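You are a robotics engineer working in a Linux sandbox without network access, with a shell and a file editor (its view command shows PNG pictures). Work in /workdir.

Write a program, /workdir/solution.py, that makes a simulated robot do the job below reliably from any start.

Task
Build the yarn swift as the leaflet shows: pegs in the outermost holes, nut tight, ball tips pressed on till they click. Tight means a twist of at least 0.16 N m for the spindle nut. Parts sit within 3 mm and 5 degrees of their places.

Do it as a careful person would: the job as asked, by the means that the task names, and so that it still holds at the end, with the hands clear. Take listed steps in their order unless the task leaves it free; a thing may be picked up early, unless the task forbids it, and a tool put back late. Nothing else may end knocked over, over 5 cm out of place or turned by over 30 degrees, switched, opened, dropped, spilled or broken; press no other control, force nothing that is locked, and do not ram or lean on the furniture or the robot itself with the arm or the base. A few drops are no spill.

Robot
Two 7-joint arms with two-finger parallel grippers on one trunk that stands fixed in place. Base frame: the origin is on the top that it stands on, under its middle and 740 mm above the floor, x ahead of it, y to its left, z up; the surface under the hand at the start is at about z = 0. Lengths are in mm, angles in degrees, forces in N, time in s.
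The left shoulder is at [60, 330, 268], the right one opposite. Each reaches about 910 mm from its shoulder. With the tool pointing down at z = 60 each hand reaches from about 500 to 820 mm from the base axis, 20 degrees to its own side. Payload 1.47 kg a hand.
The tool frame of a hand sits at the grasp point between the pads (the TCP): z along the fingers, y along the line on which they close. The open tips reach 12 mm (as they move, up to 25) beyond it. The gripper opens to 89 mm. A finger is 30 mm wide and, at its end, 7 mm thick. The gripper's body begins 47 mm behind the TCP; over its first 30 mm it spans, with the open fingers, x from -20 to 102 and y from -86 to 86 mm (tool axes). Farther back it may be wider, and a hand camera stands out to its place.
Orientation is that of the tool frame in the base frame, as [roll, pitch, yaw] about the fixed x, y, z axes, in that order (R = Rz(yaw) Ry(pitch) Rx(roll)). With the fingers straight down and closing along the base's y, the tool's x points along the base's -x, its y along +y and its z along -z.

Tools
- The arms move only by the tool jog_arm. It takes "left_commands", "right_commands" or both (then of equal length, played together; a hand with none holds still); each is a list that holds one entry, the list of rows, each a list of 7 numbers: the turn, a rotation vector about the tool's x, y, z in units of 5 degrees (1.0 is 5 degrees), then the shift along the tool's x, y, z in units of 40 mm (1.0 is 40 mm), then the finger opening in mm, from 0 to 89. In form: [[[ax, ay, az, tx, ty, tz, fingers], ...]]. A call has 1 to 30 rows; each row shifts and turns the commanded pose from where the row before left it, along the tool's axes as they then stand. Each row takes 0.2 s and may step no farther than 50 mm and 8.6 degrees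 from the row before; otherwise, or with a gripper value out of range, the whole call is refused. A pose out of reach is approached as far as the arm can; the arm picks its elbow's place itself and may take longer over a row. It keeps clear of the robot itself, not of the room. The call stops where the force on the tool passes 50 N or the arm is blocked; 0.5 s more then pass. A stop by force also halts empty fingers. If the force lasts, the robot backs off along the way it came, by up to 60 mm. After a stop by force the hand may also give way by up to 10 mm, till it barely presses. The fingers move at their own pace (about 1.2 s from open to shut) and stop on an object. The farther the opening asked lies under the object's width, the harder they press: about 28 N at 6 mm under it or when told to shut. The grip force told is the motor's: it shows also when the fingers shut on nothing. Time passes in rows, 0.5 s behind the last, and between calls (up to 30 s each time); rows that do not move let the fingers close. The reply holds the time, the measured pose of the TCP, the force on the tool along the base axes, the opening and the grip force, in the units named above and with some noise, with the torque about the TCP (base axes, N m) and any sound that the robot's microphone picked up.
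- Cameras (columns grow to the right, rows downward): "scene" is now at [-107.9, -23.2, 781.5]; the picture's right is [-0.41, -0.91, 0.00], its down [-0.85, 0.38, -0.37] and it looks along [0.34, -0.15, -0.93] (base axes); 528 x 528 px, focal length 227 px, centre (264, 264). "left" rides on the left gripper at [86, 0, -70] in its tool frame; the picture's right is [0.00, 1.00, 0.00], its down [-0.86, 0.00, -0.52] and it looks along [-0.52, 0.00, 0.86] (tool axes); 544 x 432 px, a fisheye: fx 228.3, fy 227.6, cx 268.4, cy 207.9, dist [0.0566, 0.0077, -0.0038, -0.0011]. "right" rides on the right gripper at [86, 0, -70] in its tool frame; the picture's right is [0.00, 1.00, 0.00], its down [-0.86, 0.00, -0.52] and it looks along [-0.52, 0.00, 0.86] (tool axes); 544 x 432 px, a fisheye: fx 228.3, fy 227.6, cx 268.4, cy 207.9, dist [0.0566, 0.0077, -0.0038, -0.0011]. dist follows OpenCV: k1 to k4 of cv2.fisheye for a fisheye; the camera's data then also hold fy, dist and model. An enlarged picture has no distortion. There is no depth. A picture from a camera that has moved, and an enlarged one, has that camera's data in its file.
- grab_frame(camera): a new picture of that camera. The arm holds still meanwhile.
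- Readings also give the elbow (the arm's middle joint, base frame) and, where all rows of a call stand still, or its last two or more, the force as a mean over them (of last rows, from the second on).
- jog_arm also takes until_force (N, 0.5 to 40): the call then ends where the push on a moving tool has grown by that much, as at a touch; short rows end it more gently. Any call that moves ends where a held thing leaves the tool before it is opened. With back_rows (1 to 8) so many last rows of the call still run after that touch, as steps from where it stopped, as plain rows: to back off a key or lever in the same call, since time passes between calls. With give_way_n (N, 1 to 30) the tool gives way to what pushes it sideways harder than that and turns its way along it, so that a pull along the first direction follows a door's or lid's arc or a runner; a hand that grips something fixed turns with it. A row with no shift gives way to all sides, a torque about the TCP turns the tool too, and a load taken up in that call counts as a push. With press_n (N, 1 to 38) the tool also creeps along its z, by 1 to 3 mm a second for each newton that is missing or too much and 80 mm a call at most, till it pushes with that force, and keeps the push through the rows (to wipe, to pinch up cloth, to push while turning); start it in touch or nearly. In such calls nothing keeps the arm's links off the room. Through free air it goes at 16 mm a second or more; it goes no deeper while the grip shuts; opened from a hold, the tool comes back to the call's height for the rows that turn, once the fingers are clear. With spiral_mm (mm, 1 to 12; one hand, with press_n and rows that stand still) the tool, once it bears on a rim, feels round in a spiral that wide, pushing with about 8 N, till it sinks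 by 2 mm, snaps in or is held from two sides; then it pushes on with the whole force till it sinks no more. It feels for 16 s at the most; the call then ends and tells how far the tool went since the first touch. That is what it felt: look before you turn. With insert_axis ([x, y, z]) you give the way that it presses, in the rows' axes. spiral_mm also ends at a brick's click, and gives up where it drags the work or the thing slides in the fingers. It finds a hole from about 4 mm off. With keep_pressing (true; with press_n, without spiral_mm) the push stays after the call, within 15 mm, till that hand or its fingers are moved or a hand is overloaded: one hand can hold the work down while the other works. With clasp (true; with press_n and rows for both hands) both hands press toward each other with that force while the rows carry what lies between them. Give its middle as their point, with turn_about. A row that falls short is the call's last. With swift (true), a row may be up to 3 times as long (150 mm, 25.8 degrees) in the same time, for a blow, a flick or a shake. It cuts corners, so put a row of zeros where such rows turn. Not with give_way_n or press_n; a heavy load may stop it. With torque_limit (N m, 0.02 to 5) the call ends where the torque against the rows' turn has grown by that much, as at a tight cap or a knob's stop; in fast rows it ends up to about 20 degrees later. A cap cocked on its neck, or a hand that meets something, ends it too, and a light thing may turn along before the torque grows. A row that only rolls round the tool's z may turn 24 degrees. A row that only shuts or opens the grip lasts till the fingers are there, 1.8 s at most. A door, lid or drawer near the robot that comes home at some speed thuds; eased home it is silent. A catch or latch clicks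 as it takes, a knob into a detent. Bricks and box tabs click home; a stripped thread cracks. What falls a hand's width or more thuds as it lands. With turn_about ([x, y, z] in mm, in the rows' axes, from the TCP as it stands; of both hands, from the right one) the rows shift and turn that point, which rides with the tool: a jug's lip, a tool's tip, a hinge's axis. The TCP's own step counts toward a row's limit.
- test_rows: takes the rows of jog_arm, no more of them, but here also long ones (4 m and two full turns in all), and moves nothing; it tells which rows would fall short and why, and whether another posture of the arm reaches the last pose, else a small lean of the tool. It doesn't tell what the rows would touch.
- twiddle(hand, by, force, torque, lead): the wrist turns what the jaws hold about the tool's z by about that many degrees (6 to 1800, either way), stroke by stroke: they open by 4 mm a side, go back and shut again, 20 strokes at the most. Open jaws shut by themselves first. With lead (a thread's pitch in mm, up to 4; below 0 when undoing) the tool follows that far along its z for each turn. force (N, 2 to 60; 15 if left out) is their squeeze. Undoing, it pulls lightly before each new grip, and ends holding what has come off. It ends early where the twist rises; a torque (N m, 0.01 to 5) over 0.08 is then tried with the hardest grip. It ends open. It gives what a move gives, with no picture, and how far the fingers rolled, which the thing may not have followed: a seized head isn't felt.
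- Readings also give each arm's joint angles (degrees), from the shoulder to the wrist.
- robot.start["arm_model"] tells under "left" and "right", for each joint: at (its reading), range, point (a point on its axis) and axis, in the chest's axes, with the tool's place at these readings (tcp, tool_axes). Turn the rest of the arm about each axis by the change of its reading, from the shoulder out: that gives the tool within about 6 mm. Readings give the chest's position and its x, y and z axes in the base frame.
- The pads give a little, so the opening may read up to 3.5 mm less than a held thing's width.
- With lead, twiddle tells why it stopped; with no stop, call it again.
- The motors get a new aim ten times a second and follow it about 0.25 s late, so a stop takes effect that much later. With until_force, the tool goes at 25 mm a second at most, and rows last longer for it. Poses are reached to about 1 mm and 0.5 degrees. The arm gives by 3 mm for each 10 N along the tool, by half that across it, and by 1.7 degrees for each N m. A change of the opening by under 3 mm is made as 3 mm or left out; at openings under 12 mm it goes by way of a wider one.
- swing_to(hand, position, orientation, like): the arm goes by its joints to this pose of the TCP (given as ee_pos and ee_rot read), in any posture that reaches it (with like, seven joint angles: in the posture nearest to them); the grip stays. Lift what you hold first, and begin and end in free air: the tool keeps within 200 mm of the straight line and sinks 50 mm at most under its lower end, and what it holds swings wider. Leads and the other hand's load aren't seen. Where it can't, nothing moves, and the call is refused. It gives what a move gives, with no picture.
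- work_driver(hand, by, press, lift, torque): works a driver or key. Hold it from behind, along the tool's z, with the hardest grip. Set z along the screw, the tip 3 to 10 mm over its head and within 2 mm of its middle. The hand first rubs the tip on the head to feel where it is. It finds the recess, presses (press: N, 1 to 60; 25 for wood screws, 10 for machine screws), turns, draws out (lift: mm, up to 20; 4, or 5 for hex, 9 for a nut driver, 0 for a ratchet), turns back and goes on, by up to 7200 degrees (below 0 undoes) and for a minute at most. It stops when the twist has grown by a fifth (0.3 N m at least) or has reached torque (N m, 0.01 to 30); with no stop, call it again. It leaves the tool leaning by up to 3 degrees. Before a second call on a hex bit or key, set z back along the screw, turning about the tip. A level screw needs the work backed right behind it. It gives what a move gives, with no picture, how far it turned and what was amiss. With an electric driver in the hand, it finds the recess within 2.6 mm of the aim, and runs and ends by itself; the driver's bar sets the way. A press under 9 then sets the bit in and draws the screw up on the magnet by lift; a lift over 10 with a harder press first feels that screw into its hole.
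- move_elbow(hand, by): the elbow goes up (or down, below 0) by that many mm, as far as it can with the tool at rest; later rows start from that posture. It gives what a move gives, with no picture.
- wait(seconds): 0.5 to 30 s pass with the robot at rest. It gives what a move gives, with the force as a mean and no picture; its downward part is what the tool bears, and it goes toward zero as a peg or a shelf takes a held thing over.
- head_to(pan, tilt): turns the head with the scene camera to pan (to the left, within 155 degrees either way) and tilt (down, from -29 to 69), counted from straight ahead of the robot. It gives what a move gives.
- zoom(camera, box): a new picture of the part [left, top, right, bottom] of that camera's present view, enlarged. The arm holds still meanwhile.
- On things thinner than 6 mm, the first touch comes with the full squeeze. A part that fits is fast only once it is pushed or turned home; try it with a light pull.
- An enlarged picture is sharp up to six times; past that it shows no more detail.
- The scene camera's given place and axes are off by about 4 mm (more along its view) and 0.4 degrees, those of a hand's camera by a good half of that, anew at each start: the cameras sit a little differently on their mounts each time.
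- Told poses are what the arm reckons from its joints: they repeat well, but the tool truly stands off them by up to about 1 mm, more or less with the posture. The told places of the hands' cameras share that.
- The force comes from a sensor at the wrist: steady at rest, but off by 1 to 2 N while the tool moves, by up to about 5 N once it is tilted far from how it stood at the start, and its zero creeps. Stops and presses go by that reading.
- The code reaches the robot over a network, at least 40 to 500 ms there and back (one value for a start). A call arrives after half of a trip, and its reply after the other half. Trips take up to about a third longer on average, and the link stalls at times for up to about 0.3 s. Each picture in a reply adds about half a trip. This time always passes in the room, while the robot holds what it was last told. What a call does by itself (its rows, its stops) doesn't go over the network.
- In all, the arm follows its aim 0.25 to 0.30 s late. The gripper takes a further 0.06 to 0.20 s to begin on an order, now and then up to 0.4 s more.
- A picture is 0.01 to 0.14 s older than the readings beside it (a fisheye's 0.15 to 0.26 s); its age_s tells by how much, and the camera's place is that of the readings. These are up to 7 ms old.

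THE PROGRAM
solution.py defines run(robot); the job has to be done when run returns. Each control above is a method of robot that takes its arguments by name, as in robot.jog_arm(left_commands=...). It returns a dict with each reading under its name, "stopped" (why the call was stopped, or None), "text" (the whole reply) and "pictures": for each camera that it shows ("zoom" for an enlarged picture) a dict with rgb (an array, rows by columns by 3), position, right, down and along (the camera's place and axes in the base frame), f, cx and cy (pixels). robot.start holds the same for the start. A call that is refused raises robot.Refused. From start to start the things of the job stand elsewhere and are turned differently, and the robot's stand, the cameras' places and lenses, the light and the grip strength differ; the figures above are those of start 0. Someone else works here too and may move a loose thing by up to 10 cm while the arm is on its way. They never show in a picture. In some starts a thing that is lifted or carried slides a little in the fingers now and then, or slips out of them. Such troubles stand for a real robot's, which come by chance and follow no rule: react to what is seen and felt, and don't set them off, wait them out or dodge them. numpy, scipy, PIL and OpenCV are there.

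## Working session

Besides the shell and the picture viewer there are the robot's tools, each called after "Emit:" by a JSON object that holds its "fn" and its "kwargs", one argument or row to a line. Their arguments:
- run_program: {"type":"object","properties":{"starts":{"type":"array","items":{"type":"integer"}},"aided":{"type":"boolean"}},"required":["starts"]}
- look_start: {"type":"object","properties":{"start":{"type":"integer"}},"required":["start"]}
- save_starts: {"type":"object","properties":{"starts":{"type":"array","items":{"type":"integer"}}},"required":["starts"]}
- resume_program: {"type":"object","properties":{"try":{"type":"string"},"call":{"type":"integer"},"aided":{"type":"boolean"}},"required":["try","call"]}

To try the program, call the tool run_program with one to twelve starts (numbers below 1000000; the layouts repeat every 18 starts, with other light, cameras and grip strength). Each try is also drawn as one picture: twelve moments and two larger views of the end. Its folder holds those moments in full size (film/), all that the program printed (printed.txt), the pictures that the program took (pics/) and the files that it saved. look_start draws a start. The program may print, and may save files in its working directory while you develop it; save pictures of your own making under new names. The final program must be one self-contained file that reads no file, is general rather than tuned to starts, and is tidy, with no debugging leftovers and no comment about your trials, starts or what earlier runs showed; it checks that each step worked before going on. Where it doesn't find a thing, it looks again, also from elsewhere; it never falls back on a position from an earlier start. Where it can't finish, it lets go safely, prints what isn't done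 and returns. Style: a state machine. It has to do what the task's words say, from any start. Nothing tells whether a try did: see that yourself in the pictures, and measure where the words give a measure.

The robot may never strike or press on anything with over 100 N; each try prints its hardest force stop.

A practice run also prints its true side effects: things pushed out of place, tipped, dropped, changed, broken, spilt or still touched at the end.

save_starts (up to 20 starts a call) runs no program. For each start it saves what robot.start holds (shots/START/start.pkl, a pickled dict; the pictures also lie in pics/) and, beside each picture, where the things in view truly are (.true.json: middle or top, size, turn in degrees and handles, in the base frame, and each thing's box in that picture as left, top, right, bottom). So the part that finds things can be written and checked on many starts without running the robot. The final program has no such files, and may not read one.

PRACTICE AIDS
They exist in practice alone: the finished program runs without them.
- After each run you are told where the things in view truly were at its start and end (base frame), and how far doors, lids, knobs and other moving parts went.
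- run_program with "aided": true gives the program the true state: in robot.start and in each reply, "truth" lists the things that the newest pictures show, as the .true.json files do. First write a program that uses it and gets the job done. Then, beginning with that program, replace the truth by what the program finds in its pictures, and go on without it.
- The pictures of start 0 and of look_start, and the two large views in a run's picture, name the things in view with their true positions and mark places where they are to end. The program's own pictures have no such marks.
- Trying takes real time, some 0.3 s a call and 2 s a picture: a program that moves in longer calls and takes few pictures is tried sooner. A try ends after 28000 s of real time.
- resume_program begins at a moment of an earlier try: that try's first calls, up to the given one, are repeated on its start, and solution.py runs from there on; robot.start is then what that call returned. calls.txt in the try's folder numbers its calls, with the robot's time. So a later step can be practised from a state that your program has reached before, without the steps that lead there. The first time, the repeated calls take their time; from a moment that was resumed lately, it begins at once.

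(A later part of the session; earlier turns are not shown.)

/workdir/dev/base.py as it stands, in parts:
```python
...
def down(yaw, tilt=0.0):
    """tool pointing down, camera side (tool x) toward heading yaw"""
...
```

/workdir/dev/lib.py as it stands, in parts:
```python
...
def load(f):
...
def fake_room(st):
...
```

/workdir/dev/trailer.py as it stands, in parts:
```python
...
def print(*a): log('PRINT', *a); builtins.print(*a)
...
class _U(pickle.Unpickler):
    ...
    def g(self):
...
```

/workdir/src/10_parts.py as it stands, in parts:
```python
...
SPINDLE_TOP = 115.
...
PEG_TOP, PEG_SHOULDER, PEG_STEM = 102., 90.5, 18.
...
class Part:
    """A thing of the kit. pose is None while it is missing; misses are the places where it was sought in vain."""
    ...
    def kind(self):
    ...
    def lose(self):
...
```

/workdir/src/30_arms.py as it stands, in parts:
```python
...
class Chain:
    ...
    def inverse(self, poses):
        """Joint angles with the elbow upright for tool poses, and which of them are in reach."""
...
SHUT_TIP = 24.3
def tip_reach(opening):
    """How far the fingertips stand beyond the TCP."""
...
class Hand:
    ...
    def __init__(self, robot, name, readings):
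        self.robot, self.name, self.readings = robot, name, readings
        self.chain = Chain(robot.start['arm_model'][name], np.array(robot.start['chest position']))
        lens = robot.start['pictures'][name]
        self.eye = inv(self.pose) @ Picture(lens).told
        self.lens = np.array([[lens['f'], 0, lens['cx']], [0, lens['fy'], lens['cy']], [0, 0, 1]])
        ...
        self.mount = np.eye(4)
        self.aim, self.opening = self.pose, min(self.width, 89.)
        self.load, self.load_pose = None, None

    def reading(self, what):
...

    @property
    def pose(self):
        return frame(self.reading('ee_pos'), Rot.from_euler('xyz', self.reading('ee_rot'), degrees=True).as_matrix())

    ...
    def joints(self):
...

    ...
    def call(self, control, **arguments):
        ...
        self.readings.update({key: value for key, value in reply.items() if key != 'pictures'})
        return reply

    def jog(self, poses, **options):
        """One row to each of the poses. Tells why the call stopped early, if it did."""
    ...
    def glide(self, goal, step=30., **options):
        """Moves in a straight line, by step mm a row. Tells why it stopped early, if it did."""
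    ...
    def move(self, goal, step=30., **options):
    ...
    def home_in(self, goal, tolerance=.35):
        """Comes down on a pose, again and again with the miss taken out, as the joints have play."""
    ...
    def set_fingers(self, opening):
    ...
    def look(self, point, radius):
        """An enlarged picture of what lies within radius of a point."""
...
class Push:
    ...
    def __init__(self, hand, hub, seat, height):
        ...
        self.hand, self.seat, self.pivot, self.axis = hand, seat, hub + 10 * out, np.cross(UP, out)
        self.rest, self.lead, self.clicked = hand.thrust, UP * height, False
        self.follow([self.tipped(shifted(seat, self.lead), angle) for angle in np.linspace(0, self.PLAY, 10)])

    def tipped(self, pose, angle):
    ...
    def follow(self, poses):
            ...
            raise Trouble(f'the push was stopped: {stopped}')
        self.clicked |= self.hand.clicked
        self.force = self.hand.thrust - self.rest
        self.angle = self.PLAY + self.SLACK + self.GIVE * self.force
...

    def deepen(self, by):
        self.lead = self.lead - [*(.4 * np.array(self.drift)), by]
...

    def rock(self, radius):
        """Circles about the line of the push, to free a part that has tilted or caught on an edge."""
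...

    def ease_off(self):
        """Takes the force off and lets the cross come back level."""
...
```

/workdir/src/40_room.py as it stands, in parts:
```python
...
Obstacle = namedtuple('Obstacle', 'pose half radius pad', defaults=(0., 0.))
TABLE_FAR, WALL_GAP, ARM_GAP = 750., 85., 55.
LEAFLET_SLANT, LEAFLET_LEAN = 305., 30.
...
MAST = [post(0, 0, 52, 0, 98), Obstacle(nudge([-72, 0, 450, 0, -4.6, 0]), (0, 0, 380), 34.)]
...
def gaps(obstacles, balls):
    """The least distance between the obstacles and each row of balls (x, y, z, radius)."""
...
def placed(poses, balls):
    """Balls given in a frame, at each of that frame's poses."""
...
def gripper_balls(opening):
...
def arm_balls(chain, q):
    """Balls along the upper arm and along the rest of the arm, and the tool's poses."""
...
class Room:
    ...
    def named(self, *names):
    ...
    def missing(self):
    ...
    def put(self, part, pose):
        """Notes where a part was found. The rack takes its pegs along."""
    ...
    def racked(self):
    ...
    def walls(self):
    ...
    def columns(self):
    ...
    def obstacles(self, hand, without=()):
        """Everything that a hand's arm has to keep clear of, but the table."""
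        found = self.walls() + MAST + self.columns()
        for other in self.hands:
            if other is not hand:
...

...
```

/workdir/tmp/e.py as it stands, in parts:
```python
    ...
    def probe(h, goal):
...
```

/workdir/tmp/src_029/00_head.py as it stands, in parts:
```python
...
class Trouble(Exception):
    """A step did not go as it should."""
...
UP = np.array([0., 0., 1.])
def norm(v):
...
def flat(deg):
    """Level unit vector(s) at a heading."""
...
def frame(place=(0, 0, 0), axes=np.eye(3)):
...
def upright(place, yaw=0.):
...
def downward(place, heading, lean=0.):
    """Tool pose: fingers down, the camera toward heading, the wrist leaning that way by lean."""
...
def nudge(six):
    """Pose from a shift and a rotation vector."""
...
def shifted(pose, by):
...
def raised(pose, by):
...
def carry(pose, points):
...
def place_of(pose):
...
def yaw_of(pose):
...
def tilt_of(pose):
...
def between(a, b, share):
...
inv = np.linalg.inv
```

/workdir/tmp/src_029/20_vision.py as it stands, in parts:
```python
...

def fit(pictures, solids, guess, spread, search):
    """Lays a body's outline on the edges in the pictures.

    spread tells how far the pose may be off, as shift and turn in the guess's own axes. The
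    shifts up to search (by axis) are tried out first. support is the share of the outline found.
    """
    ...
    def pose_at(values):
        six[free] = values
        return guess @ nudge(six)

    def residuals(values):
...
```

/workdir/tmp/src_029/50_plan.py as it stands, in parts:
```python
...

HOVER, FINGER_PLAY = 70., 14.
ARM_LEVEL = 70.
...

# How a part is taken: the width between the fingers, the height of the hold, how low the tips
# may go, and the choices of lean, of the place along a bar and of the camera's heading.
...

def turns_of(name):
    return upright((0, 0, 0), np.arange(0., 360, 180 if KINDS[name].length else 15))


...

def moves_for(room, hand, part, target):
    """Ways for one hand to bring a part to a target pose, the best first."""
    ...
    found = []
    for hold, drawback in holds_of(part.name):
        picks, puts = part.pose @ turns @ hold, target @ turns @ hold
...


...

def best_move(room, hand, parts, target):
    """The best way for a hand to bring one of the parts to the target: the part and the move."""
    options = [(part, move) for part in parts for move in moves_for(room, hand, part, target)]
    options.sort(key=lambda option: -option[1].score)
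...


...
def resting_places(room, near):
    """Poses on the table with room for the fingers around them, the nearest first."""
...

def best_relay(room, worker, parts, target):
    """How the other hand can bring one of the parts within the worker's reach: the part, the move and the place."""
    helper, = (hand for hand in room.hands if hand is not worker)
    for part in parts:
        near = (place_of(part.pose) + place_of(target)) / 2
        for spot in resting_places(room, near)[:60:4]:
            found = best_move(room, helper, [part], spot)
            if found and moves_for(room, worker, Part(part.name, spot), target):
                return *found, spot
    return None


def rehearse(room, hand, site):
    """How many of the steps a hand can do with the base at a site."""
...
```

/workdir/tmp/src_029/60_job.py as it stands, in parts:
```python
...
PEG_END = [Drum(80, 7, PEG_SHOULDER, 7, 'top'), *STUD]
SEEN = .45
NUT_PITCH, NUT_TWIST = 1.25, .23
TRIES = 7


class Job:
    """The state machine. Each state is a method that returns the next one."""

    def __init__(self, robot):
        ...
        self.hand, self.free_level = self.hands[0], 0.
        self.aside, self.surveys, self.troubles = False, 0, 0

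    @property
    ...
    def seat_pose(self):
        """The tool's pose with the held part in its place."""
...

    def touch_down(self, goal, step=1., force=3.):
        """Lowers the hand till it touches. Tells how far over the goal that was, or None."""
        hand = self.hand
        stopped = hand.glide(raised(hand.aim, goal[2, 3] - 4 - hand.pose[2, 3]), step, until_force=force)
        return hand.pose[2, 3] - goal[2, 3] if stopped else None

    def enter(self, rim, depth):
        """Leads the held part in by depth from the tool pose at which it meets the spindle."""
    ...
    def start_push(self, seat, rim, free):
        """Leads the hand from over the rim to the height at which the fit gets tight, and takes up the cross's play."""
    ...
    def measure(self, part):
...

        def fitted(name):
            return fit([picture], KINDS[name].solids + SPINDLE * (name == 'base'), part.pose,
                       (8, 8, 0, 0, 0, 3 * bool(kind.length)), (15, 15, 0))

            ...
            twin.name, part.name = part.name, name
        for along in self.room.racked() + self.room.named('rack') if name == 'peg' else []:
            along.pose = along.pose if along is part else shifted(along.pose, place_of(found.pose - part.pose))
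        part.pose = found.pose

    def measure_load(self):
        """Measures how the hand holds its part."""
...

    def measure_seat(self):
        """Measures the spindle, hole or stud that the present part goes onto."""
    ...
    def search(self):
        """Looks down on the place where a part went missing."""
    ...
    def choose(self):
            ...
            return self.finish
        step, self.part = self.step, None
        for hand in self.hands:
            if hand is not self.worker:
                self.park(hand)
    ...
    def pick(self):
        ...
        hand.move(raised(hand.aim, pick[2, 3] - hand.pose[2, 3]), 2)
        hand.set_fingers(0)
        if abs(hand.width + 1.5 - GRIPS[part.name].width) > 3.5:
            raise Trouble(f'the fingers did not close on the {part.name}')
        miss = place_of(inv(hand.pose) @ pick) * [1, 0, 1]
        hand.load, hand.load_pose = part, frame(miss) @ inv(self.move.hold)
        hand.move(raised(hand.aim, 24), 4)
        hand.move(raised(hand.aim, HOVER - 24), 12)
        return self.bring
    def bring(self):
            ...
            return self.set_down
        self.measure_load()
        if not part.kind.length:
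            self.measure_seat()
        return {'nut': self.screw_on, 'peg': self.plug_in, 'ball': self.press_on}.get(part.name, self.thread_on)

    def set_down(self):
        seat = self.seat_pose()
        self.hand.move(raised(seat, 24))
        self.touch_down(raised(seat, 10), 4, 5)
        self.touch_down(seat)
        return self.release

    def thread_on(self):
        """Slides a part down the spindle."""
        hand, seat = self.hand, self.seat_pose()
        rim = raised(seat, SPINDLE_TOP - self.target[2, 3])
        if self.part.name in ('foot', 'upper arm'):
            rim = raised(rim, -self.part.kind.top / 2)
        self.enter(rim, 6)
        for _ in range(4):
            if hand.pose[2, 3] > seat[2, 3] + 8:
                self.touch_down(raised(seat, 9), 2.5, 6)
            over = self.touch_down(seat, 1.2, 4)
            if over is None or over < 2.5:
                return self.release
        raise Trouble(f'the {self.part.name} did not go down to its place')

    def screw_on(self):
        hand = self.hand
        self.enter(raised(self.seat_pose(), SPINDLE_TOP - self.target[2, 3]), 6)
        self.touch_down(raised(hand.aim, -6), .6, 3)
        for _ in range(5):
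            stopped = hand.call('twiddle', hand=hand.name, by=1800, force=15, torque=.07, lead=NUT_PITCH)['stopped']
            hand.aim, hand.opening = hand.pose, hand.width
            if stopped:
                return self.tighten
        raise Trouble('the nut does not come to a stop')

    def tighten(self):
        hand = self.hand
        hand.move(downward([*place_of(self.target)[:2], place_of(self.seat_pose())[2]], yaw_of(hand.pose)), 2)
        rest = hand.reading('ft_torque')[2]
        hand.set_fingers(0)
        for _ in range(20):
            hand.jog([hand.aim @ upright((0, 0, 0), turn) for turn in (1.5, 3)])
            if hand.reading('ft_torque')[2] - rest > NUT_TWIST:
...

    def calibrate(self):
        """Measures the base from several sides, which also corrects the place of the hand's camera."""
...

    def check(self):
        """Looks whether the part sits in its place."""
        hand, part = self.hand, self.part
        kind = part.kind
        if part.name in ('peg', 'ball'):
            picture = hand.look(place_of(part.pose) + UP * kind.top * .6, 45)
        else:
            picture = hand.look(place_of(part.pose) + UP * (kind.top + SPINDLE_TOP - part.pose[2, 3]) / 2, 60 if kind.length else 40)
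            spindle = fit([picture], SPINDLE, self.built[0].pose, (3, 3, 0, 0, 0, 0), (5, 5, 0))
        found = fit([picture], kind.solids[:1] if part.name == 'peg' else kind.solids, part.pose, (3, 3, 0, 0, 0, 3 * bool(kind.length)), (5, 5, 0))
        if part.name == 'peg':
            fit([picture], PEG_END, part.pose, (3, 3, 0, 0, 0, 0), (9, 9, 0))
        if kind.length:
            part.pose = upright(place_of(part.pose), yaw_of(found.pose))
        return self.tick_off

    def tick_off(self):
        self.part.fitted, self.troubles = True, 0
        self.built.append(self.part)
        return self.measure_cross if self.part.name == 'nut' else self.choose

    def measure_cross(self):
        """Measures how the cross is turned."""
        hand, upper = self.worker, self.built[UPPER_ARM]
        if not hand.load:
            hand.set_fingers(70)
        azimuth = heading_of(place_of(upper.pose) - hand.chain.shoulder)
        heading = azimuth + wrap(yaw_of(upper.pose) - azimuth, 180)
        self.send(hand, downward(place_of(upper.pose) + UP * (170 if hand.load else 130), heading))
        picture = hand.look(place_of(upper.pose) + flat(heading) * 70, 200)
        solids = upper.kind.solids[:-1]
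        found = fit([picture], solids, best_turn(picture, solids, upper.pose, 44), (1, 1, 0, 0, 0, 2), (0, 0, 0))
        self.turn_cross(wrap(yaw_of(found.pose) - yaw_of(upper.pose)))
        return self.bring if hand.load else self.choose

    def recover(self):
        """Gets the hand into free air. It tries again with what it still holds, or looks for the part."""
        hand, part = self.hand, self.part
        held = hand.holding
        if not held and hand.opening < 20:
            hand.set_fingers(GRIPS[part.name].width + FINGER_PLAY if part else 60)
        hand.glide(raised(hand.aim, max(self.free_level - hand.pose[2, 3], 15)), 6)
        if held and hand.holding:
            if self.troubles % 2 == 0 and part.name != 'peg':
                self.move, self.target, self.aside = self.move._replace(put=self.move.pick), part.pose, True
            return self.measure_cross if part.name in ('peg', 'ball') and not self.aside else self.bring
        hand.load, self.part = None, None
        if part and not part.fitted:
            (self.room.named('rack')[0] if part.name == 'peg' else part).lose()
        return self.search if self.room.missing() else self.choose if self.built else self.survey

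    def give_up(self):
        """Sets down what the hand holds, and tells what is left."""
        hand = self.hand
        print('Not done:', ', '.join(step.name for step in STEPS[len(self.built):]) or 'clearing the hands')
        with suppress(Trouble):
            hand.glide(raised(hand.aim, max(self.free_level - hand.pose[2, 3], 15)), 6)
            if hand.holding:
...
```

```bash
cd /workdir && cat > tmp/d3.py <<'E'
exec(open('dev/lib.py').read())
import re
room=fake_room(10); H={h.name:h for h in room.hands}
rows=[]
for name,poses,text,lj,rj,w in pickle.load(open('runs/031_start10/probe.pkl','rb')):
    h=H[name]; o=H['left' if name=='right' else 'right']; o.readings[o.name+'_joint angles']=rj if name=='left' else lj
    m=re.search(r'\(row (\d+): (.*?); short by ([\d.]+)',text)
    if m:
        k=int(m[1])-1; step=norm(place_of(poses[1]-poses[0])); P=between(poses[k],poses[k-1],min(float(m[3])/step,1.3)); why=m[2][-12:]
    else: P=poses[-1]; why='ok'
    q,ok=h.chain.inverse(P)
    if not ok[0]: continue
    u,r,t=arm_balls(h.chain,q); G=placed(t,gripper_balls(w))
    ou,orr,ot=arm_balls(o.chain,o.joints[None]); OB=[Obstacle(frame(b[:3]),(0,0,0),0.,b[3]) for b in np.vstack([ou[0],orr[0]])]
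    def each(obs,B): g=gaps(obs,B[0][:,None]); return int(g.min()),int(g.argmin())
    rows.append((why,name[0],place_of(P).round(),round(tilt_of(P@nudge([0,0,0,180,0,0]))),'arm:rest',each(OB,r),'grip',each(OB,G),'col:rest',each(room.columns(),r),'grip',each(room.columns(),G),'mast:rest',each(MAST,r),'grip',each(MAST,G),int(q[0,3])))
for r in sorted(rows,key=lambda r:(r[0],r[1],r[3])): print(*r)
print(len(gripper_balls(44)))
E
python3 tmp/d3.py
```

```text
he other arm l [ 143. -187.  145.] 0 arm:rest (55, 6) grip (46, 23) col:rest (57, 6) grip (46, 23) mast:rest (96, 3) grip (148, 20) 111
he other arm l [ 148. -183.  133.] 0 arm:rest (60, 6) grip (55, 11) col:rest (63, 6) grip (52, 11) mast:rest (99, 3) grip (132, 20) 113
he other arm l [ 143. -193.  145.] 0 arm:rest (50, 6) grip (41, 23) col:rest (52, 6) grip (42, 23) mast:rest (97, 3) grip (158, 20) 110
he other arm l [ 148. -177.  151.] 0 arm:rest (67, 6) grip (56, 11) col:rest (68, 6) grip (57, 11) mast:rest (99, 3) grip (139, 20) 113
he other arm l [ 134. -171.  131.] 0 arm:rest (63, 6) grip (59, 23) col:rest (67, 6) grip (56, 23) mast:rest (90, 3) grip (127, 20) 116
he other arm l [ 148. -185.  128.] 0 arm:rest (58, 6) grip (55, 11) col:rest (61, 6) grip (51, 11) mast:rest (99, 3) grip (131, 20) 113
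he other arm l [ 135. -165.  136.] 0 arm:rest (69, 6) grip (64, 23) col:rest (73, 6) grip (63, 23) mast:rest (91, 3) grip (121, 20) 117
he other arm l [ 141. -173.  149.] 0 arm:rest (67, 6) grip (56, 23) col:rest (68, 6) grip (58, 23) mast:rest (95, 3) grip (137, 20) 115
he other arm l [ 138. -176.  128.] 0 arm:rest (60, 6) grip (58, 11) col:rest (64, 6) grip (54, 11) mast:rest (92, 3) grip (120, 20) 115
he other arm l [ 148. -196.  126.] 0 arm:rest (48, 6) grip (47, 23) col:rest (51, 6) grip (41, 23) mast:rest (98, 2) grip (144, 20) 110
he other arm l [ 141. -188.  123.] 0 arm:rest (51, 6) grip (50, 23) col:rest (55, 6) grip (44, 23) mast:rest (95, 3) grip (137, 20) 112
he other arm l [ 142. -193.  138.] 0 arm:rest (48, 6) grip (42, 23) col:rest (51, 6) grip (40, 23) mast:rest (96, 3) grip (152, 20) 110
he other arm l [ 139. -198.  113.] 0 arm:rest (41, 6) grip (41, 27) col:rest (44, 7) grip (35, 23) mast:rest (92, 2) grip (138, 20) 111
he other arm l [ 122. -176.  114.] 0 arm:rest (54, 6) grip (54, 27) col:rest (56, 7) grip (47, 23) mast:rest (82, 3) grip (117, 26) 117
he other arm l [ 129. -175.  113.] 0 arm:rest (58, 6) grip (58, 27) col:rest (60, 7) grip (52, 23) mast:rest (86, 3) grip (116, 20) 117
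he other arm l [ 142. -206.   79.] 0 arm:rest (33, 7) grip (39, 27) col:rest (35, 8) grip (32, 11) mast:rest (92, 2) grip (133, 20) 110
he other arm l [ 131. -161.  145.] 0 arm:rest (73, 6) grip (63, 11) col:rest (75, 6) grip (64, 11) mast:rest (89, 3) grip (118, 20) 118
he other arm l [ 150. -179.  144.] 0 arm:rest (65, 6) grip (59, 11) col:rest (67, 6) grip (59, 11) mast:rest (100, 3) grip (138, 20) 113
he other arm l [ 138. -180.  122.] 0 arm:rest (57, 6) grip (57, 23) col:rest (61, 6) grip (50, 23) mast:rest (93, 3) grip (128, 20) 115
he other arm l [ 133. -188.  158.] 11 arm:rest (78, 6) grip (54, 23) col:rest (79, 6) grip (58, 23) mast:rest (94, 3) grip (148, 20) 122
he other arm l [ 118. -186.  125.] 12 arm:rest (65, 6) grip (56, 11) col:rest (69, 6) grip (52, 11) mast:rest (102, 3) grip (118, 20) 116
he other arm l [ 136. -211.  132.] 13 arm:rest (62, 6) grip (45, 11) col:rest (65, 6) grip (43, 11) mast:rest (105, 3) grip (146, 20) 115
he other arm l [ 121. -192.  115.] 13 arm:rest (71, 6) grip (60, 23) col:rest (75, 6) grip (53, 23) mast:rest (84, 3) grip (123, 26) 125
he other arm l [ 133. -185.  141.] 14 arm:rest (70, 6) grip (59, 10) col:rest (73, 6) grip (35, 8) mast:rest (77, 4) grip (144, 20) 125
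he other arm l [ 132. -204.  134.] 15 arm:rest (71, 6) grip (51, 23) col:rest (74, 6) grip (50, 23) mast:rest (95, 3) grip (143, 20) 122
he other arm l [ 123. -193.  135.] 15 arm:rest (75, 6) grip (55, 23) col:rest (79, 6) grip (55, 23) mast:rest (83, 4) grip (123, 26) 126
he other arm l [ 122. -210.  119.] 17 arm:rest (54, 6) grip (45, 11) col:rest (58, 6) grip (33, 8) mast:rest (112, 2) grip (138, 20) 109
he other arm l [  61. -213.   56.] 17 arm:rest (59, 7) grip (61, 27) col:rest (52, 6) grip (26, 11) mast:rest (36, 4) grip (63, 26) 127
he other arm l [  84. -207.   71.] 17 arm:rest (38, 7) grip (41, 27) col:rest (37, 6) grip (5, 8) mast:rest (88, 2) grip (108, 20) 111
he other arm l [  50. -121.   64.] 17 arm:rest (46, 8) grip (74, 27) col:rest (47, 8) grip (71, 27) mast:rest (61, 3) grip (46, 12) 120
he other arm l [  86. -197.  104.] 21 arm:rest (73, 6) grip (60, 11) col:rest (76, 6) grip (41, 0) mast:rest (74, 3) grip (102, 20) 126
he other arm l [ 117. -209.  139.] 22 arm:rest (68, 6) grip (45, 11) col:rest (72, 6) grip (38, 0) mast:rest (115, 2) grip (139, 20) 114
he other arm l [ 126. -233.  125.] 23 arm:rest (63, 6) grip (41, 23) col:rest (67, 6) grip (34, 12) mast:rest (98, 3) grip (156, 20) 118
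he other arm l [ 103. -219.  103.] 23 arm:rest (47, 6) grip (42, 11) col:rest (49, 6) grip (16, 8) mast:rest (111, 2) grip (132, 20) 107
he other arm l [ 133. -226.  126.] 26 arm:rest (69, 6) grip (49, 26) col:rest (72, 6) grip (17, 8) mast:rest (79, 4) grip (152, 23) 130
he other arm l [  79. -225.  107.] 34 arm:rest (52, 6) grip (39, 11) col:rest (52, 6) grip (2, 8) mast:rest (117, 2) grip (127, 20) 107
he other arm l [  77. -210.   97.] 41 arm:rest (111, 6) grip (46, 26) col:rest (107, 6) grip (22, 2) mast:rest (-35, 5) grip (74, 27) 139
he other arm l [  83. -233.   95.] 42 arm:rest (96, 6) grip (28, 26) col:rest (91, 6) grip (3, 2) mast:rest (62, 5) grip (100, 11) 138
ok l [   1. -120.   52.] 0 arm:rest (96, 8) grip (113, 27) col:rest (98, 8) grip (95, 8) mast:rest (-11, 5) grip (2, 20) 132
ok l [ -24. -111.  105.] 0 arm:rest (105, 8) grip (122, 27) col:rest (122, 7) grip (108, 8) mast:rest (-28, 5) grip (15, 20) 131
ok l [  1. -96.  57.] 0 arm:rest (118, 8) grip (127, 26) col:rest (121, 8) grip (80, 26) mast:rest (-19, 5) grip (10, 20) 136
ok l [ -1. -84.  98.] 0 arm:rest (129, 8) grip (141, 27) col:rest (141, 8) grip (126, 8) mast:rest (-20, 5) grip (-5, 20) 138
ok l [-24. -82.  92.] 20 arm:rest (63, 8) grip (100, 27) col:rest (69, 8) grip (83, 26) mast:rest (10, 4) grip (-1, 19) 124
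ok l [  10. -122.   76.] 20 arm:rest (131, 6) grip (132, 27) col:rest (130, 6) grip (93, 8) mast:rest (4, 5) grip (8, 20) 140
ok l [-10. -88.  63.] 20 arm:rest (76, 8) grip (110, 27) col:rest (79, 8) grip (105, 26) mast:rest (23, 4) grip (-12, 20) 129
ok l [-34. -92.  78.] 20 arm:rest (76, 8) grip (107, 27) col:rest (78, 8) grip (100, 26) mast:rest (7, 4) grip (-4, 20) 127
ok l [ -34. -101.   32.] 20 arm:rest (57, 8) grip (108, 27) col:rest (61, 8) grip (83, 26) mast:rest (5, 4) grip (-1, 20) 124
ok l [ -14. -128.  107.] 30 arm:rest (97, 7) grip (98, 27) col:rest (100, 7) grip (81, 8) mast:rest (47, 4) grip (28, 19) 129
ok l [ 19. -99.  47.] 30 arm:rest (92, 8) grip (117, 27) col:rest (95, 8) grip (100, 8) mast:rest (73, 3) grip (3, 20) 127
ok l [  -7. -100.   52.] 30 arm:rest (67, 8) grip (103, 27) col:rest (71, 8) grip (93, 27) mast:rest (53, 3) grip (-4, 20) 124
ok l [ 20. -67.  98.] 30 arm:rest (82, 8) grip (108, 27) col:rest (83, 8) grip (110, 27) mast:rest (73, 3) grip (-15, 12) 124
ok l [  -9. -114.   55.] 30 arm:rest (49, 8) grip (87, 27) col:rest (53, 8) grip (76, 27) mast:rest (53, 3) grip (9, 20) 120
ok l [ -31. -112.   58.] 30 arm:rest (104, 8) grip (122, 27) col:rest (108, 8) grip (101, 8) mast:rest (24, 5) grip (-6, 20) 132
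ok l [  -5. -133.   25.] 45 arm:rest (153, 7) grip (156, 27) col:rest (123, 6) grip (76, 8) mast:rest (49, 6) grip (8, 20) 130
ok l [ -22. -123.   64.] 45 arm:rest (110, 8) grip (120, 27) col:rest (104, 6) grip (86, 8) mast:rest (74, 6) grip (1, 20) 126
ok l [  -1. -112.   84.] 45 arm:rest (202, 6) grip (178, 11) col:rest (139, 3) grip (124, 0) mast:rest (34, 6) grip (-6, 26) 151
ok r [  98. -234.   64.] 45 arm:rest (280, 8) grip (358, 27) col:rest (88, 4) grip (14, 12) mast:rest (107, 6) grip (107, 27) 163
robot's body l [ 51. -65.  63.] 0 arm:rest (144, 8) grip (157, 27) col:rest (146, 8) grip (135, 8) mast:rest (19, 5) grip (-5, 20) 144
robot's body l [ 37. -62.  84.] 0 arm:rest (149, 8) grip (158, 27) col:rest (153, 8) grip (139, 8) mast:rest (10, 5) grip (-15, 16) 143
robot's body l [ 55. -49. 126.] 0 arm:rest (165, 8) grip (168, 11) col:rest (171, 7) grip (166, 8) mast:rest (30, 5) grip (4, 14) 144
robot's body l [ 43. -74.  73.] 0 arm:rest (137, 8) grip (147, 27) col:rest (138, 8) grip (140, 11) mast:rest (13, 5) grip (-12, 19) 141
robot's body l [ 166. -166.  156.] 13 arm:rest (109, 6) grip (81, 20) col:rest (111, 6) grip (69, 20) mast:rest (137, 2) grip (148, 26) 113
robot's body l [ 178. -155.  152.] 13 arm:rest (127, 6) grip (97, 20) col:rest (129, 6) grip (86, 20) mast:rest (146, 2) grip (153, 26) 115
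robot's body l [ 180. -172.  141.] 13 arm:rest (111, 6) grip (90, 20) col:rest (114, 6) grip (72, 20) mast:rest (143, 2) grip (157, 26) 111
robot's body l [  41. -216.   66.] 18 arm:rest (60, 6) grip (60, 27) col:rest (54, 6) grip (28, 11) mast:rest (25, 4) grip (44, 26) 126
robot's body l [ 133. -183.  125.] 19 arm:rest (75, 6) grip (66, 22) col:rest (79, 6) grip (39, 20) mast:rest (127, 2) grip (139, 26) 107
robot's body l [ 177. -183.  152.] 21 arm:rest (113, 6) grip (79, 20) col:rest (116, 6) grip (65, 20) mast:rest (153, 0) grip (179, 26) 103
robot's body l [ 121. -236.   92.] 24 arm:rest (55, 6) grip (47, 11) col:rest (55, 6) grip (16, 0) mast:rest (119, 2) grip (150, 20) 105
robot's body l [ 134. -248.   92.] 25 arm:rest (56, 6) grip (48, 23) col:rest (56, 6) grip (13, 12) mast:rest (75, 3) grip (131, 26) 123
robot's body l [ 103. -229.   64.] 25 arm:rest (65, 6) grip (65, 27) col:rest (55, 6) grip (12, 0) mast:rest (107, 2) grip (131, 20) 111
robot's body l [ 56. -55.  70.] 25 arm:rest (164, 8) grip (171, 27) col:rest (167, 8) grip (142, 8) mast:rest (86, 5) grip (-8, 12) 140
robot's body l [ 116. -240.   91.] 26 arm:rest (62, 6) grip (50, 11) col:rest (61, 6) grip (18, 0) mast:rest (96, 2) grip (147, 20) 116
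robot's body l [ 129. -241.   72.] 26 arm:rest (69, 6) grip (64, 11) col:rest (63, 6) grip (17, 0) mast:rest (118, 0) grip (156, 20) 104
robot's body l [ 17. -59. 107.] 29 arm:rest (62, 8) grip (98, 27) col:rest (62, 8) grip (101, 27) mast:rest (58, 3) grip (-9, 13) 121
robot's body l [  96. -227.   95.] 32 arm:rest (72, 6) grip (55, 11) col:rest (70, 6) grip (11, 0) mast:rest (108, 2) grip (127, 20) 115
robot's body l [ 161. -185.  154.] 32 arm:rest (114, 6) grip (70, 20) col:rest (117, 6) grip (56, 20) mast:rest (150, 0) grip (170, 2) 96
robot's body l [ 144. -184.  145.] 32 arm:rest (99, 6) grip (65, 20) col:rest (103, 6) grip (46, 20) mast:rest (145, 0) grip (156, 2) 98
robot's body l [ 106. -194.  101.] 32 arm:rest (52, 6) grip (50, 22) col:rest (52, 6) grip (16, 20) mast:rest (116, 0) grip (140, 2) 93
robot's body l [ 161. -180.  111.] 33 arm:rest (111, 6) grip (96, 20) col:rest (113, 6) grip (57, 20) mast:rest (141, 0) grip (162, 2) 94
robot's body l [ 106. -228.   79.] 34 arm:rest (77, 6) grip (65, 11) col:rest (69, 6) grip (12, 0) mast:rest (123, 0) grip (136, 20) 106
robot's body l [  88. -224.   78.] 34 arm:rest (79, 6) grip (67, 11) col:rest (72, 6) grip (11, 0) mast:rest (103, 2) grip (119, 20) 117
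robot's body l [ 52. -47.  77.] 34 arm:rest (141, 8) grip (157, 27) col:rest (145, 8) grip (145, 8) mast:rest (99, 6) grip (-15, 12) 131
robot's body l [ 118. -236.   95.] 36 arm:rest (88, 6) grip (66, 11) col:rest (85, 6) grip (15, 0) mast:rest (129, 2) grip (145, 20) 112
robot's body l [ 106. -238.   89.] 36 arm:rest (88, 6) grip (67, 11) col:rest (83, 6) grip (18, 0) mast:rest (73, 3) grip (140, 26) 122
robot's body l [ 20. -67.  97.] 37 arm:rest (181, 6) grip (176, 10) col:rest (172, 3) grip (138, 8) mast:rest (82, 5) grip (-17, 17) 143
robot's body l [ 127. -236.   56.] 39 arm:rest (110, 6) grip (95, 11) col:rest (93, 6) grip (17, 0) mast:rest (127, 0) grip (153, 20) 104
robot's body l [  8. -91.  81.] 39 arm:rest (174, 6) grip (170, 10) col:rest (169, 6) grip (120, 8) mast:rest (60, 5) grip (-13, 19) 143
robot's body l [  32. -221.   48.] 40 arm:rest (90, 6) grip (88, 11) col:rest (64, 6) grip (3, 8) mast:rest (66, 3) grip (100, 20) 120
robot's body l [ 32. -86.  50.] 40 arm:rest (130, 8) grip (145, 27) col:rest (129, 6) grip (109, 8) mast:rest (85, 6) grip (0, 19) 127
robot's body l [  55. -225.   70.] 41 arm:rest (92, 6) grip (77, 11) col:rest (77, 6) grip (4, 0) mast:rest (75, 3) grip (107, 20) 122
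robot's body l [ 101. -228.   88.] 44 arm:rest (102, 6) grip (37, 26) col:rest (94, 6) grip (9, 2) mast:rest (-17, 5) grip (93, 27) 137
robot's body r [ 113. -236.   83.] 28 arm:rest (300, 8) grip (375, 27) col:rest (32, 5) grip (10, 12) mast:rest (108, 8) grip (90, 26) 175
robot's body r [  65. -233.  101.] 28 arm:rest (284, 8) grip (360, 27) col:rest (43, 5) grip (9, 12) mast:rest (71, 8) grip (66, 26) 174
robot's body r [  65. -234.   94.] 28 arm:rest (292, 8) grip (365, 27) col:rest (40, 5) grip (9, 0) mast:rest (95, 8) grip (80, 26) 174
robot's body r [  71. -227.   92.] 28 arm:rest (311, 8) grip (373, 27) col:rest (40, 5) grip (9, 0) mast:rest (140, 8) grip (114, 26) 174
robot's body r [  72. -233.   74.] 30 arm:rest (290, 8) grip (368, 27) col:rest (34, 5) grip (6, 12) mast:rest (64, 8) grip (61, 26) 175
robot's body r [  83. -234.   97.] 38 arm:rest (279, 8) grip (357, 27) col:rest (76, 4) grip (11, 0) mast:rest (119, 8) grip (103, 26) 167
robot's body r [  69. -229.   95.] 39 arm:rest (269, 8) grip (349, 27) col:rest (76, 4) grip (10, 0) mast:rest (97, 8) grip (86, 26) 167
robot's body r [ 114. -234.   97.] 39 arm:rest (266, 8) grip (352, 27) col:rest (67, 5) grip (9, 12) mast:rest (56, 8) grip (77, 26) 169
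robot's body r [  84. -235.  102.] 40 arm:rest (256, 8) grip (344, 27) col:rest (78, 4) grip (3, 12) mast:rest (53, 8) grip (70, 26) 166
robot's body r [  84. -226.   58.] 40 arm:rest (278, 8) grip (359, 27) col:rest (61, 4) grip (6, 12) mast:rest (16, 8) grip (57, 26) 169
robot's body r [ 104. -240.   66.] 40 arm:rest (302, 8) grip (374, 27) col:rest (71, 4) grip (12, 12) mast:rest (128, 6) grip (125, 22) 167
robot's body r [  63. -225.   96.] 40 arm:rest (314, 8) grip (372, 27) col:rest (70, 4) grip (4, 0) mast:rest (144, 6) grip (112, 20) 168
robot's body r [ 107. -239.   73.] 41 arm:rest (281, 8) grip (362, 27) col:rest (75, 4) grip (9, 12) mast:rest (115, 8) grip (108, 26) 166
robot's body r [ 100. -228.   82.] 42 arm:rest (264, 8) grip (349, 27) col:rest (70, 4) grip (8, 12) mast:rest (27, 8) grip (64, 26) 167
robot's body r [ 105. -236.   52.] 42 arm:rest (276, 8) grip (360, 27) col:rest (71, 4) grip (7, 12) mast:rest (88, 8) grip (93, 27) 166
robot's body r [  73. -233.   94.] 42 arm:rest (253, 8) grip (342, 27) col:rest (80, 4) grip (7, 12) mast:rest (46, 8) grip (65, 26) 165
robot's body r [ 106. -228.   88.] 44 arm:rest (254, 8) grip (342, 27) col:rest (79, 4) grip (10, 12) mast:rest (34, 8) grip (67, 26) 165
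robot's body r [  68. -229.   55.] 44 arm:rest (272, 8) grip (353, 27) col:rest (80, 4) grip (9, 0) mast:rest (84, 6) grip (84, 27) 165
28
```

```bash
cd /workdir && python3 - <<'E'
def sub(f,a,b):
    s=open(f).read(); assert s.count(a)==1,(f,a,s.count(a)); open(f,'w').write(s.replace(a,b))
R='src/40_room.py'
sub(R,"TABLE_FAR, WALL_GAP, ARM_GAP = 750., 85., 55.","TABLE_FAR, WALL_GAP = 750., 85.\n# The robot does not let a hand come nearer than this to the other arm, and to a shoulder's column.\nARM_GAP, COLUMN_GAP = 64., 16.")
sub(R,"found = self.walls() + MAST + self.columns()\n","found = self.walls() + MAST + [column._replace(pad=COLUMN_GAP) for column in self.columns()]\n")
P='src/50_plan.py'
s=open(P).read()
a=s.index('# How a part is taken'); b=s.index('def turns_of')
s=s[:a]+'''# How a part is taken: the width between the fingers, how low their tips may go, and the choices
# of lean, of the place along a bar and of the camera's heading.
Grip = namedtuple('Grip', 'width floor leans offsets headings', defaults=((0,), (0,)))
GRIPS = {
    'base': Grip(8.2, 58, (0, 15, 28), (0,), range(0, 180, 15)),
    'foot': Grip(40, 2.5, (0, 12), (68,)),
    'lower arm': Grip(34, 2, (0, 12, -12), (44, 70), (180, 0)),
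    'upper arm': Grip(34, 2, (0, 12, -12), (44, 70), (180, 0)),
    'spacer': Grip(38, 27, (0, 12, -12)),
    'washer': Grip(32, 1, (0, 7, -7)),
    'nut': Grip(30.5, 3, (0,)),
    'peg': Grip(14, 45, (0, 15, -15, 30)),
    'ball': Grip(27.8, 1.5, (0, 12, -12)),
}
# Leans that only serve to fetch a small part out of a tight corner.
STEEP_LEANS = (0, 12, 22, 33, -22, -33, -45)

# hold is the tool's pose in the part's frame; pick and put are the tool's poses in the room.
Move = namedtuple('Move', 'score hand hold pick put')


def holds_of(part, steep):
    """Tool poses in a part's frame, each with its drawback."""
    grip, found = GRIPS[part.name], []
    leans = STEEP_LEANS if steep and not part.kind.length else grip.leans
    for lean, offset, heading in product(leans, grip.offsets, grip.headings):
        # The fingers' lower corner stands so near that their slanting edge meets the part low down.
        side, a = math.copysign(1, lean), math.radians(abs(lean))
        beside = min(FINGER_HALF * math.cos(a), min(part.kind.top / 4, 4) / max(math.tan(a), .01))
        corner = downward((offset, 0, grip.floor) + flat(heading) * side * beside, heading, lean)
        found.append((corner @ frame((-side * FINGER_HALF, 0, -tip_reach(grip.width))),
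                      abs(lean) * 12 / max(*leans, 1) + (offset - grip.offsets[0]) / 3))
    return found


'''+s[b:]
s=s.replace("HOVER, FINGER_PLAY = 70., 14.","HOVER, FINGER_PLAY, FINGER_HALF = 70., 14., 15.")
s=s.replace("def moves_for(room, hand, part, target):","def moves_for(room, hand, part, target, steep=False):").replace("in holds_of(part.name):","in holds_of(part, steep):")
s=s.replace("def best_move(room, hand, parts, target):","def best_move(room, hand, parts, target, steep=False):").replace("for move in moves_for(room, hand, part, target)]","for move in moves_for(room, hand, part, target, steep)]")
a=s.index('def best_relay'); b=s.index('def rehearse')
s=s[:a]+'''def best_relay(room, worker, parts, target):
    """How a hand can set one of the parts down where the worker can take it: the part, the move and the place."""
    for hand, part in product(sorted(room.hands, key=lambda h: h is not worker), parts):
        for spot in resting_places(room, (place_of(part.pose) + place_of(target)) / 2)[:80:5]:
            onward = moves_for(room, worker, Part(part.name, spot), target)
            found = onward and onward[0].score > 10 and best_move(room, hand, [part], spot, steep=True)
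            if found:
                return *found, spot
    return None


'''+s[b:]
open(P,'w').write(s)
E
python3 tmp/dry.py - 1
```

```text
0 | 0 | r | 4s max 0.2
1 | 0 | l | 5s max 0.3 | relay nut7 l [150. 100.]
2 | 0 | r | 4s max 0.2
3 | 0 | l | 5s max 0.2 | relay nut7 l [300. 210.]
4 | 0 | r | 6s max 0.6
5 | 0 | l | 5s max 0.2 | relay nut7 l [300.  10.]
6 | 0 | r | 5s max 0.2
7 | 0 | r | 5s max 0.2
8 | 0 | l | 5s max 0.2 | relay nut7 l [210. 100.]
9 | 0 | l | 4s max 0.2
10 | 0 | l | 6s max 0.9 | relay washer6 r [300.  80.]
11 | 0 | l | 5s max 0.2 | relay washer6 l [120.  30.] | relay nut7 l [120.  30.]
12 | 0 | r | 4s max 0.2
13 | 0 | l | 6s max 0.8 | relay washer6 l [240.  50.] | relay nut7 r [120.  20.]
14 | 0 | l | 4s max 0.2
15 | 0 | r | 4s max 0.2
16 | 0 | r | 4s max 0.2
17 | 0 | l | 5s max 0.4 | relay washer6 l [210.  40.] | relay nut7 l [210.  40.]
```

```bash
cd /workdir && (for m in 0 1 2 3; do echo == $m; python3 tmp/dry.py $m 2 | grep FAIL; done) > tmp/o1.txt & (cd /workdir; for m in 4 5 6 7; do echo == $m; python3 tmp/dry.py $m 1 | grep FAIL; done; for m in 12; do echo == $m; python3 tmp/dry.py $m 1 | grep FAIL; done) > tmp/o2.txt; sleep 100; cat /workdir/tmp/o1.txt /workdir/tmp/o2.txt
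```

```text
Still running in the background as job /tmp/bash_jobs.1000/fa16b1184705 (pid 3627).
```

```bash
cd /workdir && python3 - <<'E'
def sub(f,a,b):
    s=open(f).read(); assert s.count(a)==1,(f,a,s.count(a)); open(f,'w').write(s.replace(a,b))
def cut(f,a,b,new):
    s=open(f).read(); i=s.index(a); j=s.index(b,i); open(f,'w').write(s[:i]+new+s[j:])
import shutil; shutil.rmtree('tmp/w',ignore_errors=True); shutil.copytree('src','tmp/w')
V='tmp/w/20_vision.py'
sub(V,"def fit(pictures, solids, guess, spread, search):","def fit(pictures, solids, guess, spread, search, pivot=np.zeros(3)):")
sub(V,"as shift and turn in the guess's own axes. The\n    shifts up to","as shift and turn (about pivot) in the guess's own axes.\n    The shifts up to")
sub(V,"        return guess @ nudge(six)\n","        return guess @ frame(pivot) @ nudge(six) @ frame(-pivot)\n")
A='tmp/w/30_arms.py'
sub(A,"        self.load, self.load_pose = None, None\n","        self.load, self.load_pose, self.clicked = None, None, False\n")
cut(A,"    @property\n    def clicked","    @property\n    def holding","")
sub(A,"        return reply\n","        heard = reply['text'].partition('heard:')[2]\n        self.clicked |= 'snap' in heard or 'click' in heard\n        return reply\n")
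sub(A,"        self.rest, self.lead, self.clicked = hand.thrust, UP * height, False\n","        self.rest, self.lead = hand.thrust, UP * height\n")
sub(A,"        self.clicked |= self.hand.clicked\n","")
cut(A,"    def deepen","    def rock",'''    def press(self, force, lowest):
        """Goes deeper till the part clicks, the force is reached or the height is down to lowest."""
        while not self.hand.clicked and self.force < force and self.height > lowest:
            by = np.clip(.6 * (force - self.force), 1, 2.5)
            self.lead = self.lead - [*(.4 * np.array(self.drift)), by]
            self.follow([self.tipped(shifted(self.seat, self.lead + UP * left), self.angle) for left in (by / 2, 0)])

''')
J='tmp/w/60_job.py'
sub(J,"SEEN = .45\n","SEEN, FAINT = .45, .3\n")
sub(J,"NUT_PITCH, NUT_TWIST = 1.25, .23\n",'''NUT_PITCH, NUT_TWIST = 1.25, .23
# A push fit: the heights over its seat at which a part meets its mate, gets tight and stays on by
# itself, and the steps of force that the fingers' hold bears.
PushFit = namedtuple('PushFit', 'meets tight stays forces')
PUSH_FITS = {'peg': PushFit(PEG_STEM, 12, 11, (7, 10, 12)), 'ball': PushFit(PEG_TOP - PEG_SHOULDER, 9.5, 8.5, (3.5, 4.5))}
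''')
sub(J,"        self.aside, self.surveys, self.troubles = False, 0, 0\n","        self.aside = self.offered = self.home = False\n        self.surveys = self.troubles = 0\n")
sub(J,"        hand = self.hand\n        hand.home_in(raised(rim, 4))\n","        hand, self.offered = self.hand, True\n        hand.home_in(raised(rim, 4))\n")
sub(J,"(8, 8, 0, 0, 0, 3 * bool(kind.length)), (15, 15, 0))","(8, 8, 3, 0, 0, 3) if kind.length else (8, 8, 0, 0, 0, 0), (15, 15, 0))")
sub(J,'''        for along in self.room.racked() + self.room.named('rack') if name == 'peg' else []:
            along.pose = along.pose if along is part else shifted(along.pose, place_of(found.pose - part.pose))
        part.pose = found.pose
''','''        shift = place_of(found.pose - part.pose) * [1, 1, 0]
        part.pose = frame(place_of(part.pose), found.pose[:3, :3])
        for moved in self.room.racked() + self.room.named('rack') if name == 'peg' else [part]:
            moved.pose = shifted(moved.pose, shift)
''')
cut(J,"    def measure_load","    def measure_seat",'''    def measure_load(self, carried):
        """Measures where the fingers have taken their part or, once it was carried, how far it has slid in them."""
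        hand = self.hand
        part, pose = hand.load, hand.pose @ hand.load_pose
        kind, long = part.kind, part.kind.length or part.name == 'peg'
        reach = 45 if kind.length else max(kind.width, kind.top * .7) / 2 + 22
        pictures = [hand.look(carry(pose, UP * kind.top * .6), reach)]
        if kind.length:
            pictures.append(hand.look(carry(pose, (kind.length / 4 + 40, 0, kind.top)), 60))
        if carried:
            found = fit(pictures, kind.solids, pose, (0, .4, 3, .3, 2, .3) if long else (0, .4, 3, 0, 0, 0), (0, 0, 9),
                        carry(inv(hand.load_pose), UP * 15))
        else:
            found = fit(pictures, kind.solids, pose, (3, .4, 0, 0, 0, 0), (5, 0, 0))
        if kind.length:
            found = fit(pictures[:1], kind.solids[-1:], found.pose, (2, 1, 0, 0, 0, 0), (2, 0, 0))
        if found.support < SEEN:
            raise Trouble(f'the {part.name} is not in the fingers as it was taken')
        hand.load_pose = inv(hand.pose) @ found.pose

''')
sub(J,"        step, self.part = self.step, None\n","        step, self.part = self.step, None\n        self.offered = self.home = False\n")
sub(J,"        hand.move(raised(hand.aim, 24), 4)\n","        if not self.aside and part.name != 'base':\n            self.measure_load(carried=False)\n        hand.move(raised(hand.aim, 24), 4)\n")
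sub(J,"        self.measure_load()\n","        self.measure_load(carried=True)\n")
sub(J,"{'nut': self.screw_on, 'peg': self.plug_in, 'ball': self.press_on}.get(part.name, self.thread_on)","self.push_in if part.name in PUSH_FITS else self.start_nut if part.name == 'nut' else self.thread_on")
cut(J,"    def set_down","    def calibrate",'''    def set_down(self):
        seat = self.seat_pose()
        self.hand.move(raised(seat, 24))
        self.touch_down(raised(seat, 10), 4, 5)
        self.touch_down(seat)
        self.let_go()
        return self.choose if self.aside else self.calibrate

    def thread_on(self):
        """Slides a part down the spindle."""
        hand, seat = self.hand, self.seat_pose()
        rim = raised(seat, SPINDLE_TOP - self.target[2, 3])
        if self.part.name in ('foot', 'upper arm'):
            rim = raised(rim, -self.part.kind.top / 2)
        self.enter(rim, 6)
        for _ in range(4):
            if hand.pose[2, 3] > seat[2, 3] + 8:
                self.touch_down(raised(seat, 9), 2.5, 6)
            over = self.touch_down(seat, 1.2, 4)
            if over is None or over < 2.5:
                return self.check
        raise Trouble(f'the {self.part.name} did not go down to its place')

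    def start_nut(self):
        self.enter(raised(self.seat_pose(), SPINDLE_TOP - self.target[2, 3]), 6)
        self.touch_down(raised(self.hand.aim, -6), .6, 3)
        self.hand.load, self.part.pose = None, self.target
        return self.screw_down

    def screw_down(self):
        hand = self.hand
        for _ in range(6):
            stopped = hand.call('twiddle', hand=hand.name, by=1800, force=15, torque=.07, lead=NUT_PITCH)['stopped']
            hand.aim, hand.opening = hand.pose, hand.width
            if stopped and hand.pose[2, 3] < self.move.put[2, 3] + 3:
                return self.tighten
        raise Trouble('the nut does not run down')

    def tighten(self):
        """Turns the nut by small steps till the wrist feels the twist."""
        hand = self.hand
        hand.move(downward(place_of(self.move.put), yaw_of(hand.pose)), 2)
        rest = hand.reading('ft_torque')[2]
        self.close_on(self.part)
        for _ in range(20):
            hand.jog([hand.aim @ upright((0, 0, 0), turn) for turn in (1.5, 3)])
            if hand.reading('ft_torque')[2] - rest > NUT_TWIST:
                self.home = True
                return self.check
        raise Trouble('the nut does not get tight')

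    def push_in(self):
        """Pushes a peg into its hole or a ball onto its stud, as hard as the fingers hold it."""
        meets, tight, stays, forces = PUSH_FITS[self.part.name]
        self.offered, self.hand.clicked = True, False
        push = self.start_push(self.seat_pose(), meets, tight)
        for force in forces:
            push.press(force, 0)
            if push.height > stays:
                push.rock(1.2)
        push.press(forces[-1], 0)
        push.ease_off()
        if push.height > stays:
            raise Trouble(f'the {self.part.name} has caught on an edge')
        return self.press_home

    def press_home(self):
        """Presses a peg or a ball the rest of its way with the shut fingertips."""
        hand, part = self.hand, self.part
        self.home = hand.clicked
        if self.home:
            return self.check
        self.let_go()
        hand.set_fingers(0)
        seat = downward(place_of(self.target) + UP * (part.kind.top + SHUT_TIP), yaw_of(hand.pose))
        push = self.start_push(seat, 9, 6 if part.name == 'ball' else 2)
        for force in (18, 26, 34):
            push.press(force, -6)
            self.home = hand.clicked or push.force >= force and push.height < 1.2 and part.name == 'peg'
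            if self.home:
                break
            push.rock(1.5)
        push.ease_off()
        hand.move(raised(hand.aim, 30), 10)
        if not self.home:
            raise Trouble(f'the {part.name} does not go home')
        return self.check

''')
sub(J,'''        hand.set_fingers(0)
        if abs(hand.width + 1.5 - GRIPS[part.name].width) > 3.5:
            raise Trouble(f'the fingers did not close on the {part.name}')
''','''        self.close_on(part)
''')
sub(J,"    def touch_down(",'''    def close_on(self, part):
        self.hand.set_fingers(0)
        if abs(self.hand.width + 1.5 - GRIPS[part.name].width) > 3.5:
            raise Trouble(f'the fingers did not close on the {part.name}')

    def let_go(self):
        """Opens the fingers and rises to where the camera sees the part."""
        hand, part = self.hand, self.part
        if hand.load:
            part.pose = upright(place_of(self.target), yaw_of(hand.pose @ hand.load_pose))
        hand.set_fingers(GRIPS[part.name].width + 12)
        hand.load = None
        top = self.target[2, 3] + part.kind.top
        hand.move(raised(hand.aim, max(top, SPINDLE_TOP) + 50 - hand.pose[2, 3]), 15)

    def touch_down(''')
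cut(J,"    def check","    def tick_off",'''    def check(self):
        """Looks whether the part sits in its place, if need be from a second side."""
        hand, part = self.hand, self.part
        kind = part.kind
        self.let_go()
        solids, height = (PEG_END, PEG_TOP - 5) if part.name == 'peg' else (kind.solids, kind.top)
        for turn in (0, -math.copysign(35, hand.joints[6])):
            if turn:
                hand.move(hand.aim @ upright((0, 0, 0), turn))
            picture = hand.look(place_of(part.pose) + UP * height, 60 if kind.length else 40)
            found = fit([picture], solids, part.pose, (3, 3, 0, 0, 0, 3 * bool(kind.length)), (10, 10, 0))
            if found.support > FAINT:
                break
        else:
            self.offered = False
            raise Trouble(f'the {part.name} is not in its place')
        if not self.home and part.name in PUSH_FITS:
            return self.press_home
        if not self.home and part.name == 'nut':
            return self.find_nut
        part.pose = found.pose if part.name == 'peg' else frame(place_of(part.pose), found.pose[:3, :3])
        return self.tick_off

    def find_nut(self):
        """Brings the open fingers round a nut that sits loose on the spindle."""
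        hand, nut = self.hand, self.part
        found = fit([hand.look(place_of(nut.pose) + UP * nut.kind.top, 40)], nut.kind.solids,
                    raised(nut.pose, 6), (.5, .5, 5, 0, 0, 0), (1, 1, 8))
        if found.support < FAINT:
            raise Trouble('the nut is not seen on the spindle')
        hand.move(raised(self.move.put, 50))
        hand.move(raised(self.move.put, max(found.pose[2, 3] - nut.pose[2, 3], 0)), 4, until_force=8)
        return self.screw_down

''')
cut(J,"    def recover","    def give_up",'''    def recover(self):
        """Gets the hand into free air. It tries again with what it still holds, or looks for the part."""
        hand, part = self.hand, self.part
        if not hand.holding and hand.opening < 20:
            hand.load = None
            hand.set_fingers(max(hand.width, GRIPS[part.name].width) + FINGER_PLAY if part else 60)
        hand.glide(raised(hand.aim, max(self.free_level - hand.pose[2, 3], 15)), 6)
        if hand.holding:
            self.offered = False
            if self.troubles % 2 == 0 and part.name != 'peg':
                self.move, self.target, self.aside = self.move._replace(put=self.move.pick), part.pose, True
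            return self.measure_cross if part.name in PUSH_FITS and not self.aside else self.bring
        hand.load = None
        if self.offered:
            part.pose = self.move.put @ inv(self.move.hold)
            return self.check
        self.part = None
        if part and not part.fitted:
            (self.room.named('rack')[0] if part.name == 'peg' else part).lose()
        return self.search if self.room.missing() else self.choose if self.built else self.survey

''')
sub(J,"self.part.fitted, self.troubles = True, 0","self.part.fitted, self.offered, self.troubles = True, False, 0")
E
cat tmp/o1.txt tmp/o2.txt
```

```text
== 0
13 | 1 | l | 6s max 0.3 | moved base to [128. 246.] | FAIL 0 there is no room to build the swift
== 1
0 | 1 | r | 3s max 0.2 | moved foot to [301. 223.] | FAIL 1 the right hand has no free way to [233. 224.  96.]
== 2
== 3
== 4
== 5
== 6
3 | 0 | l | 5s max 0.2 | moved washer to [  79. -220.] | FAIL 6 the washer cannot be brought to its place
5 | 0 | l | 5s max 0.3 | moved washer to [  87. -229.] | FAIL 6 the washer cannot be brought to its place
11 | 0 | l | 6s max 0.3 | moved washer to [  38. -230.] | FAIL 6 the washer cannot be brought to its place
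== 7
17 | 0 | l | 5s max 0.5 | relay washer6 l [210.  40.] | moved nut to [  79. -162.] | FAIL 7 the left hand has no free way to [185. 547. 560.]
== 12
17 | 0 | l | 6s max 0.5 | relay washer6 l [210.  40.] | relay nut7 l [210.  40.] | moved ball to [  60. -135.] | FAIL 12 the left hand has no free way to [ 211. -161.   96.]
```

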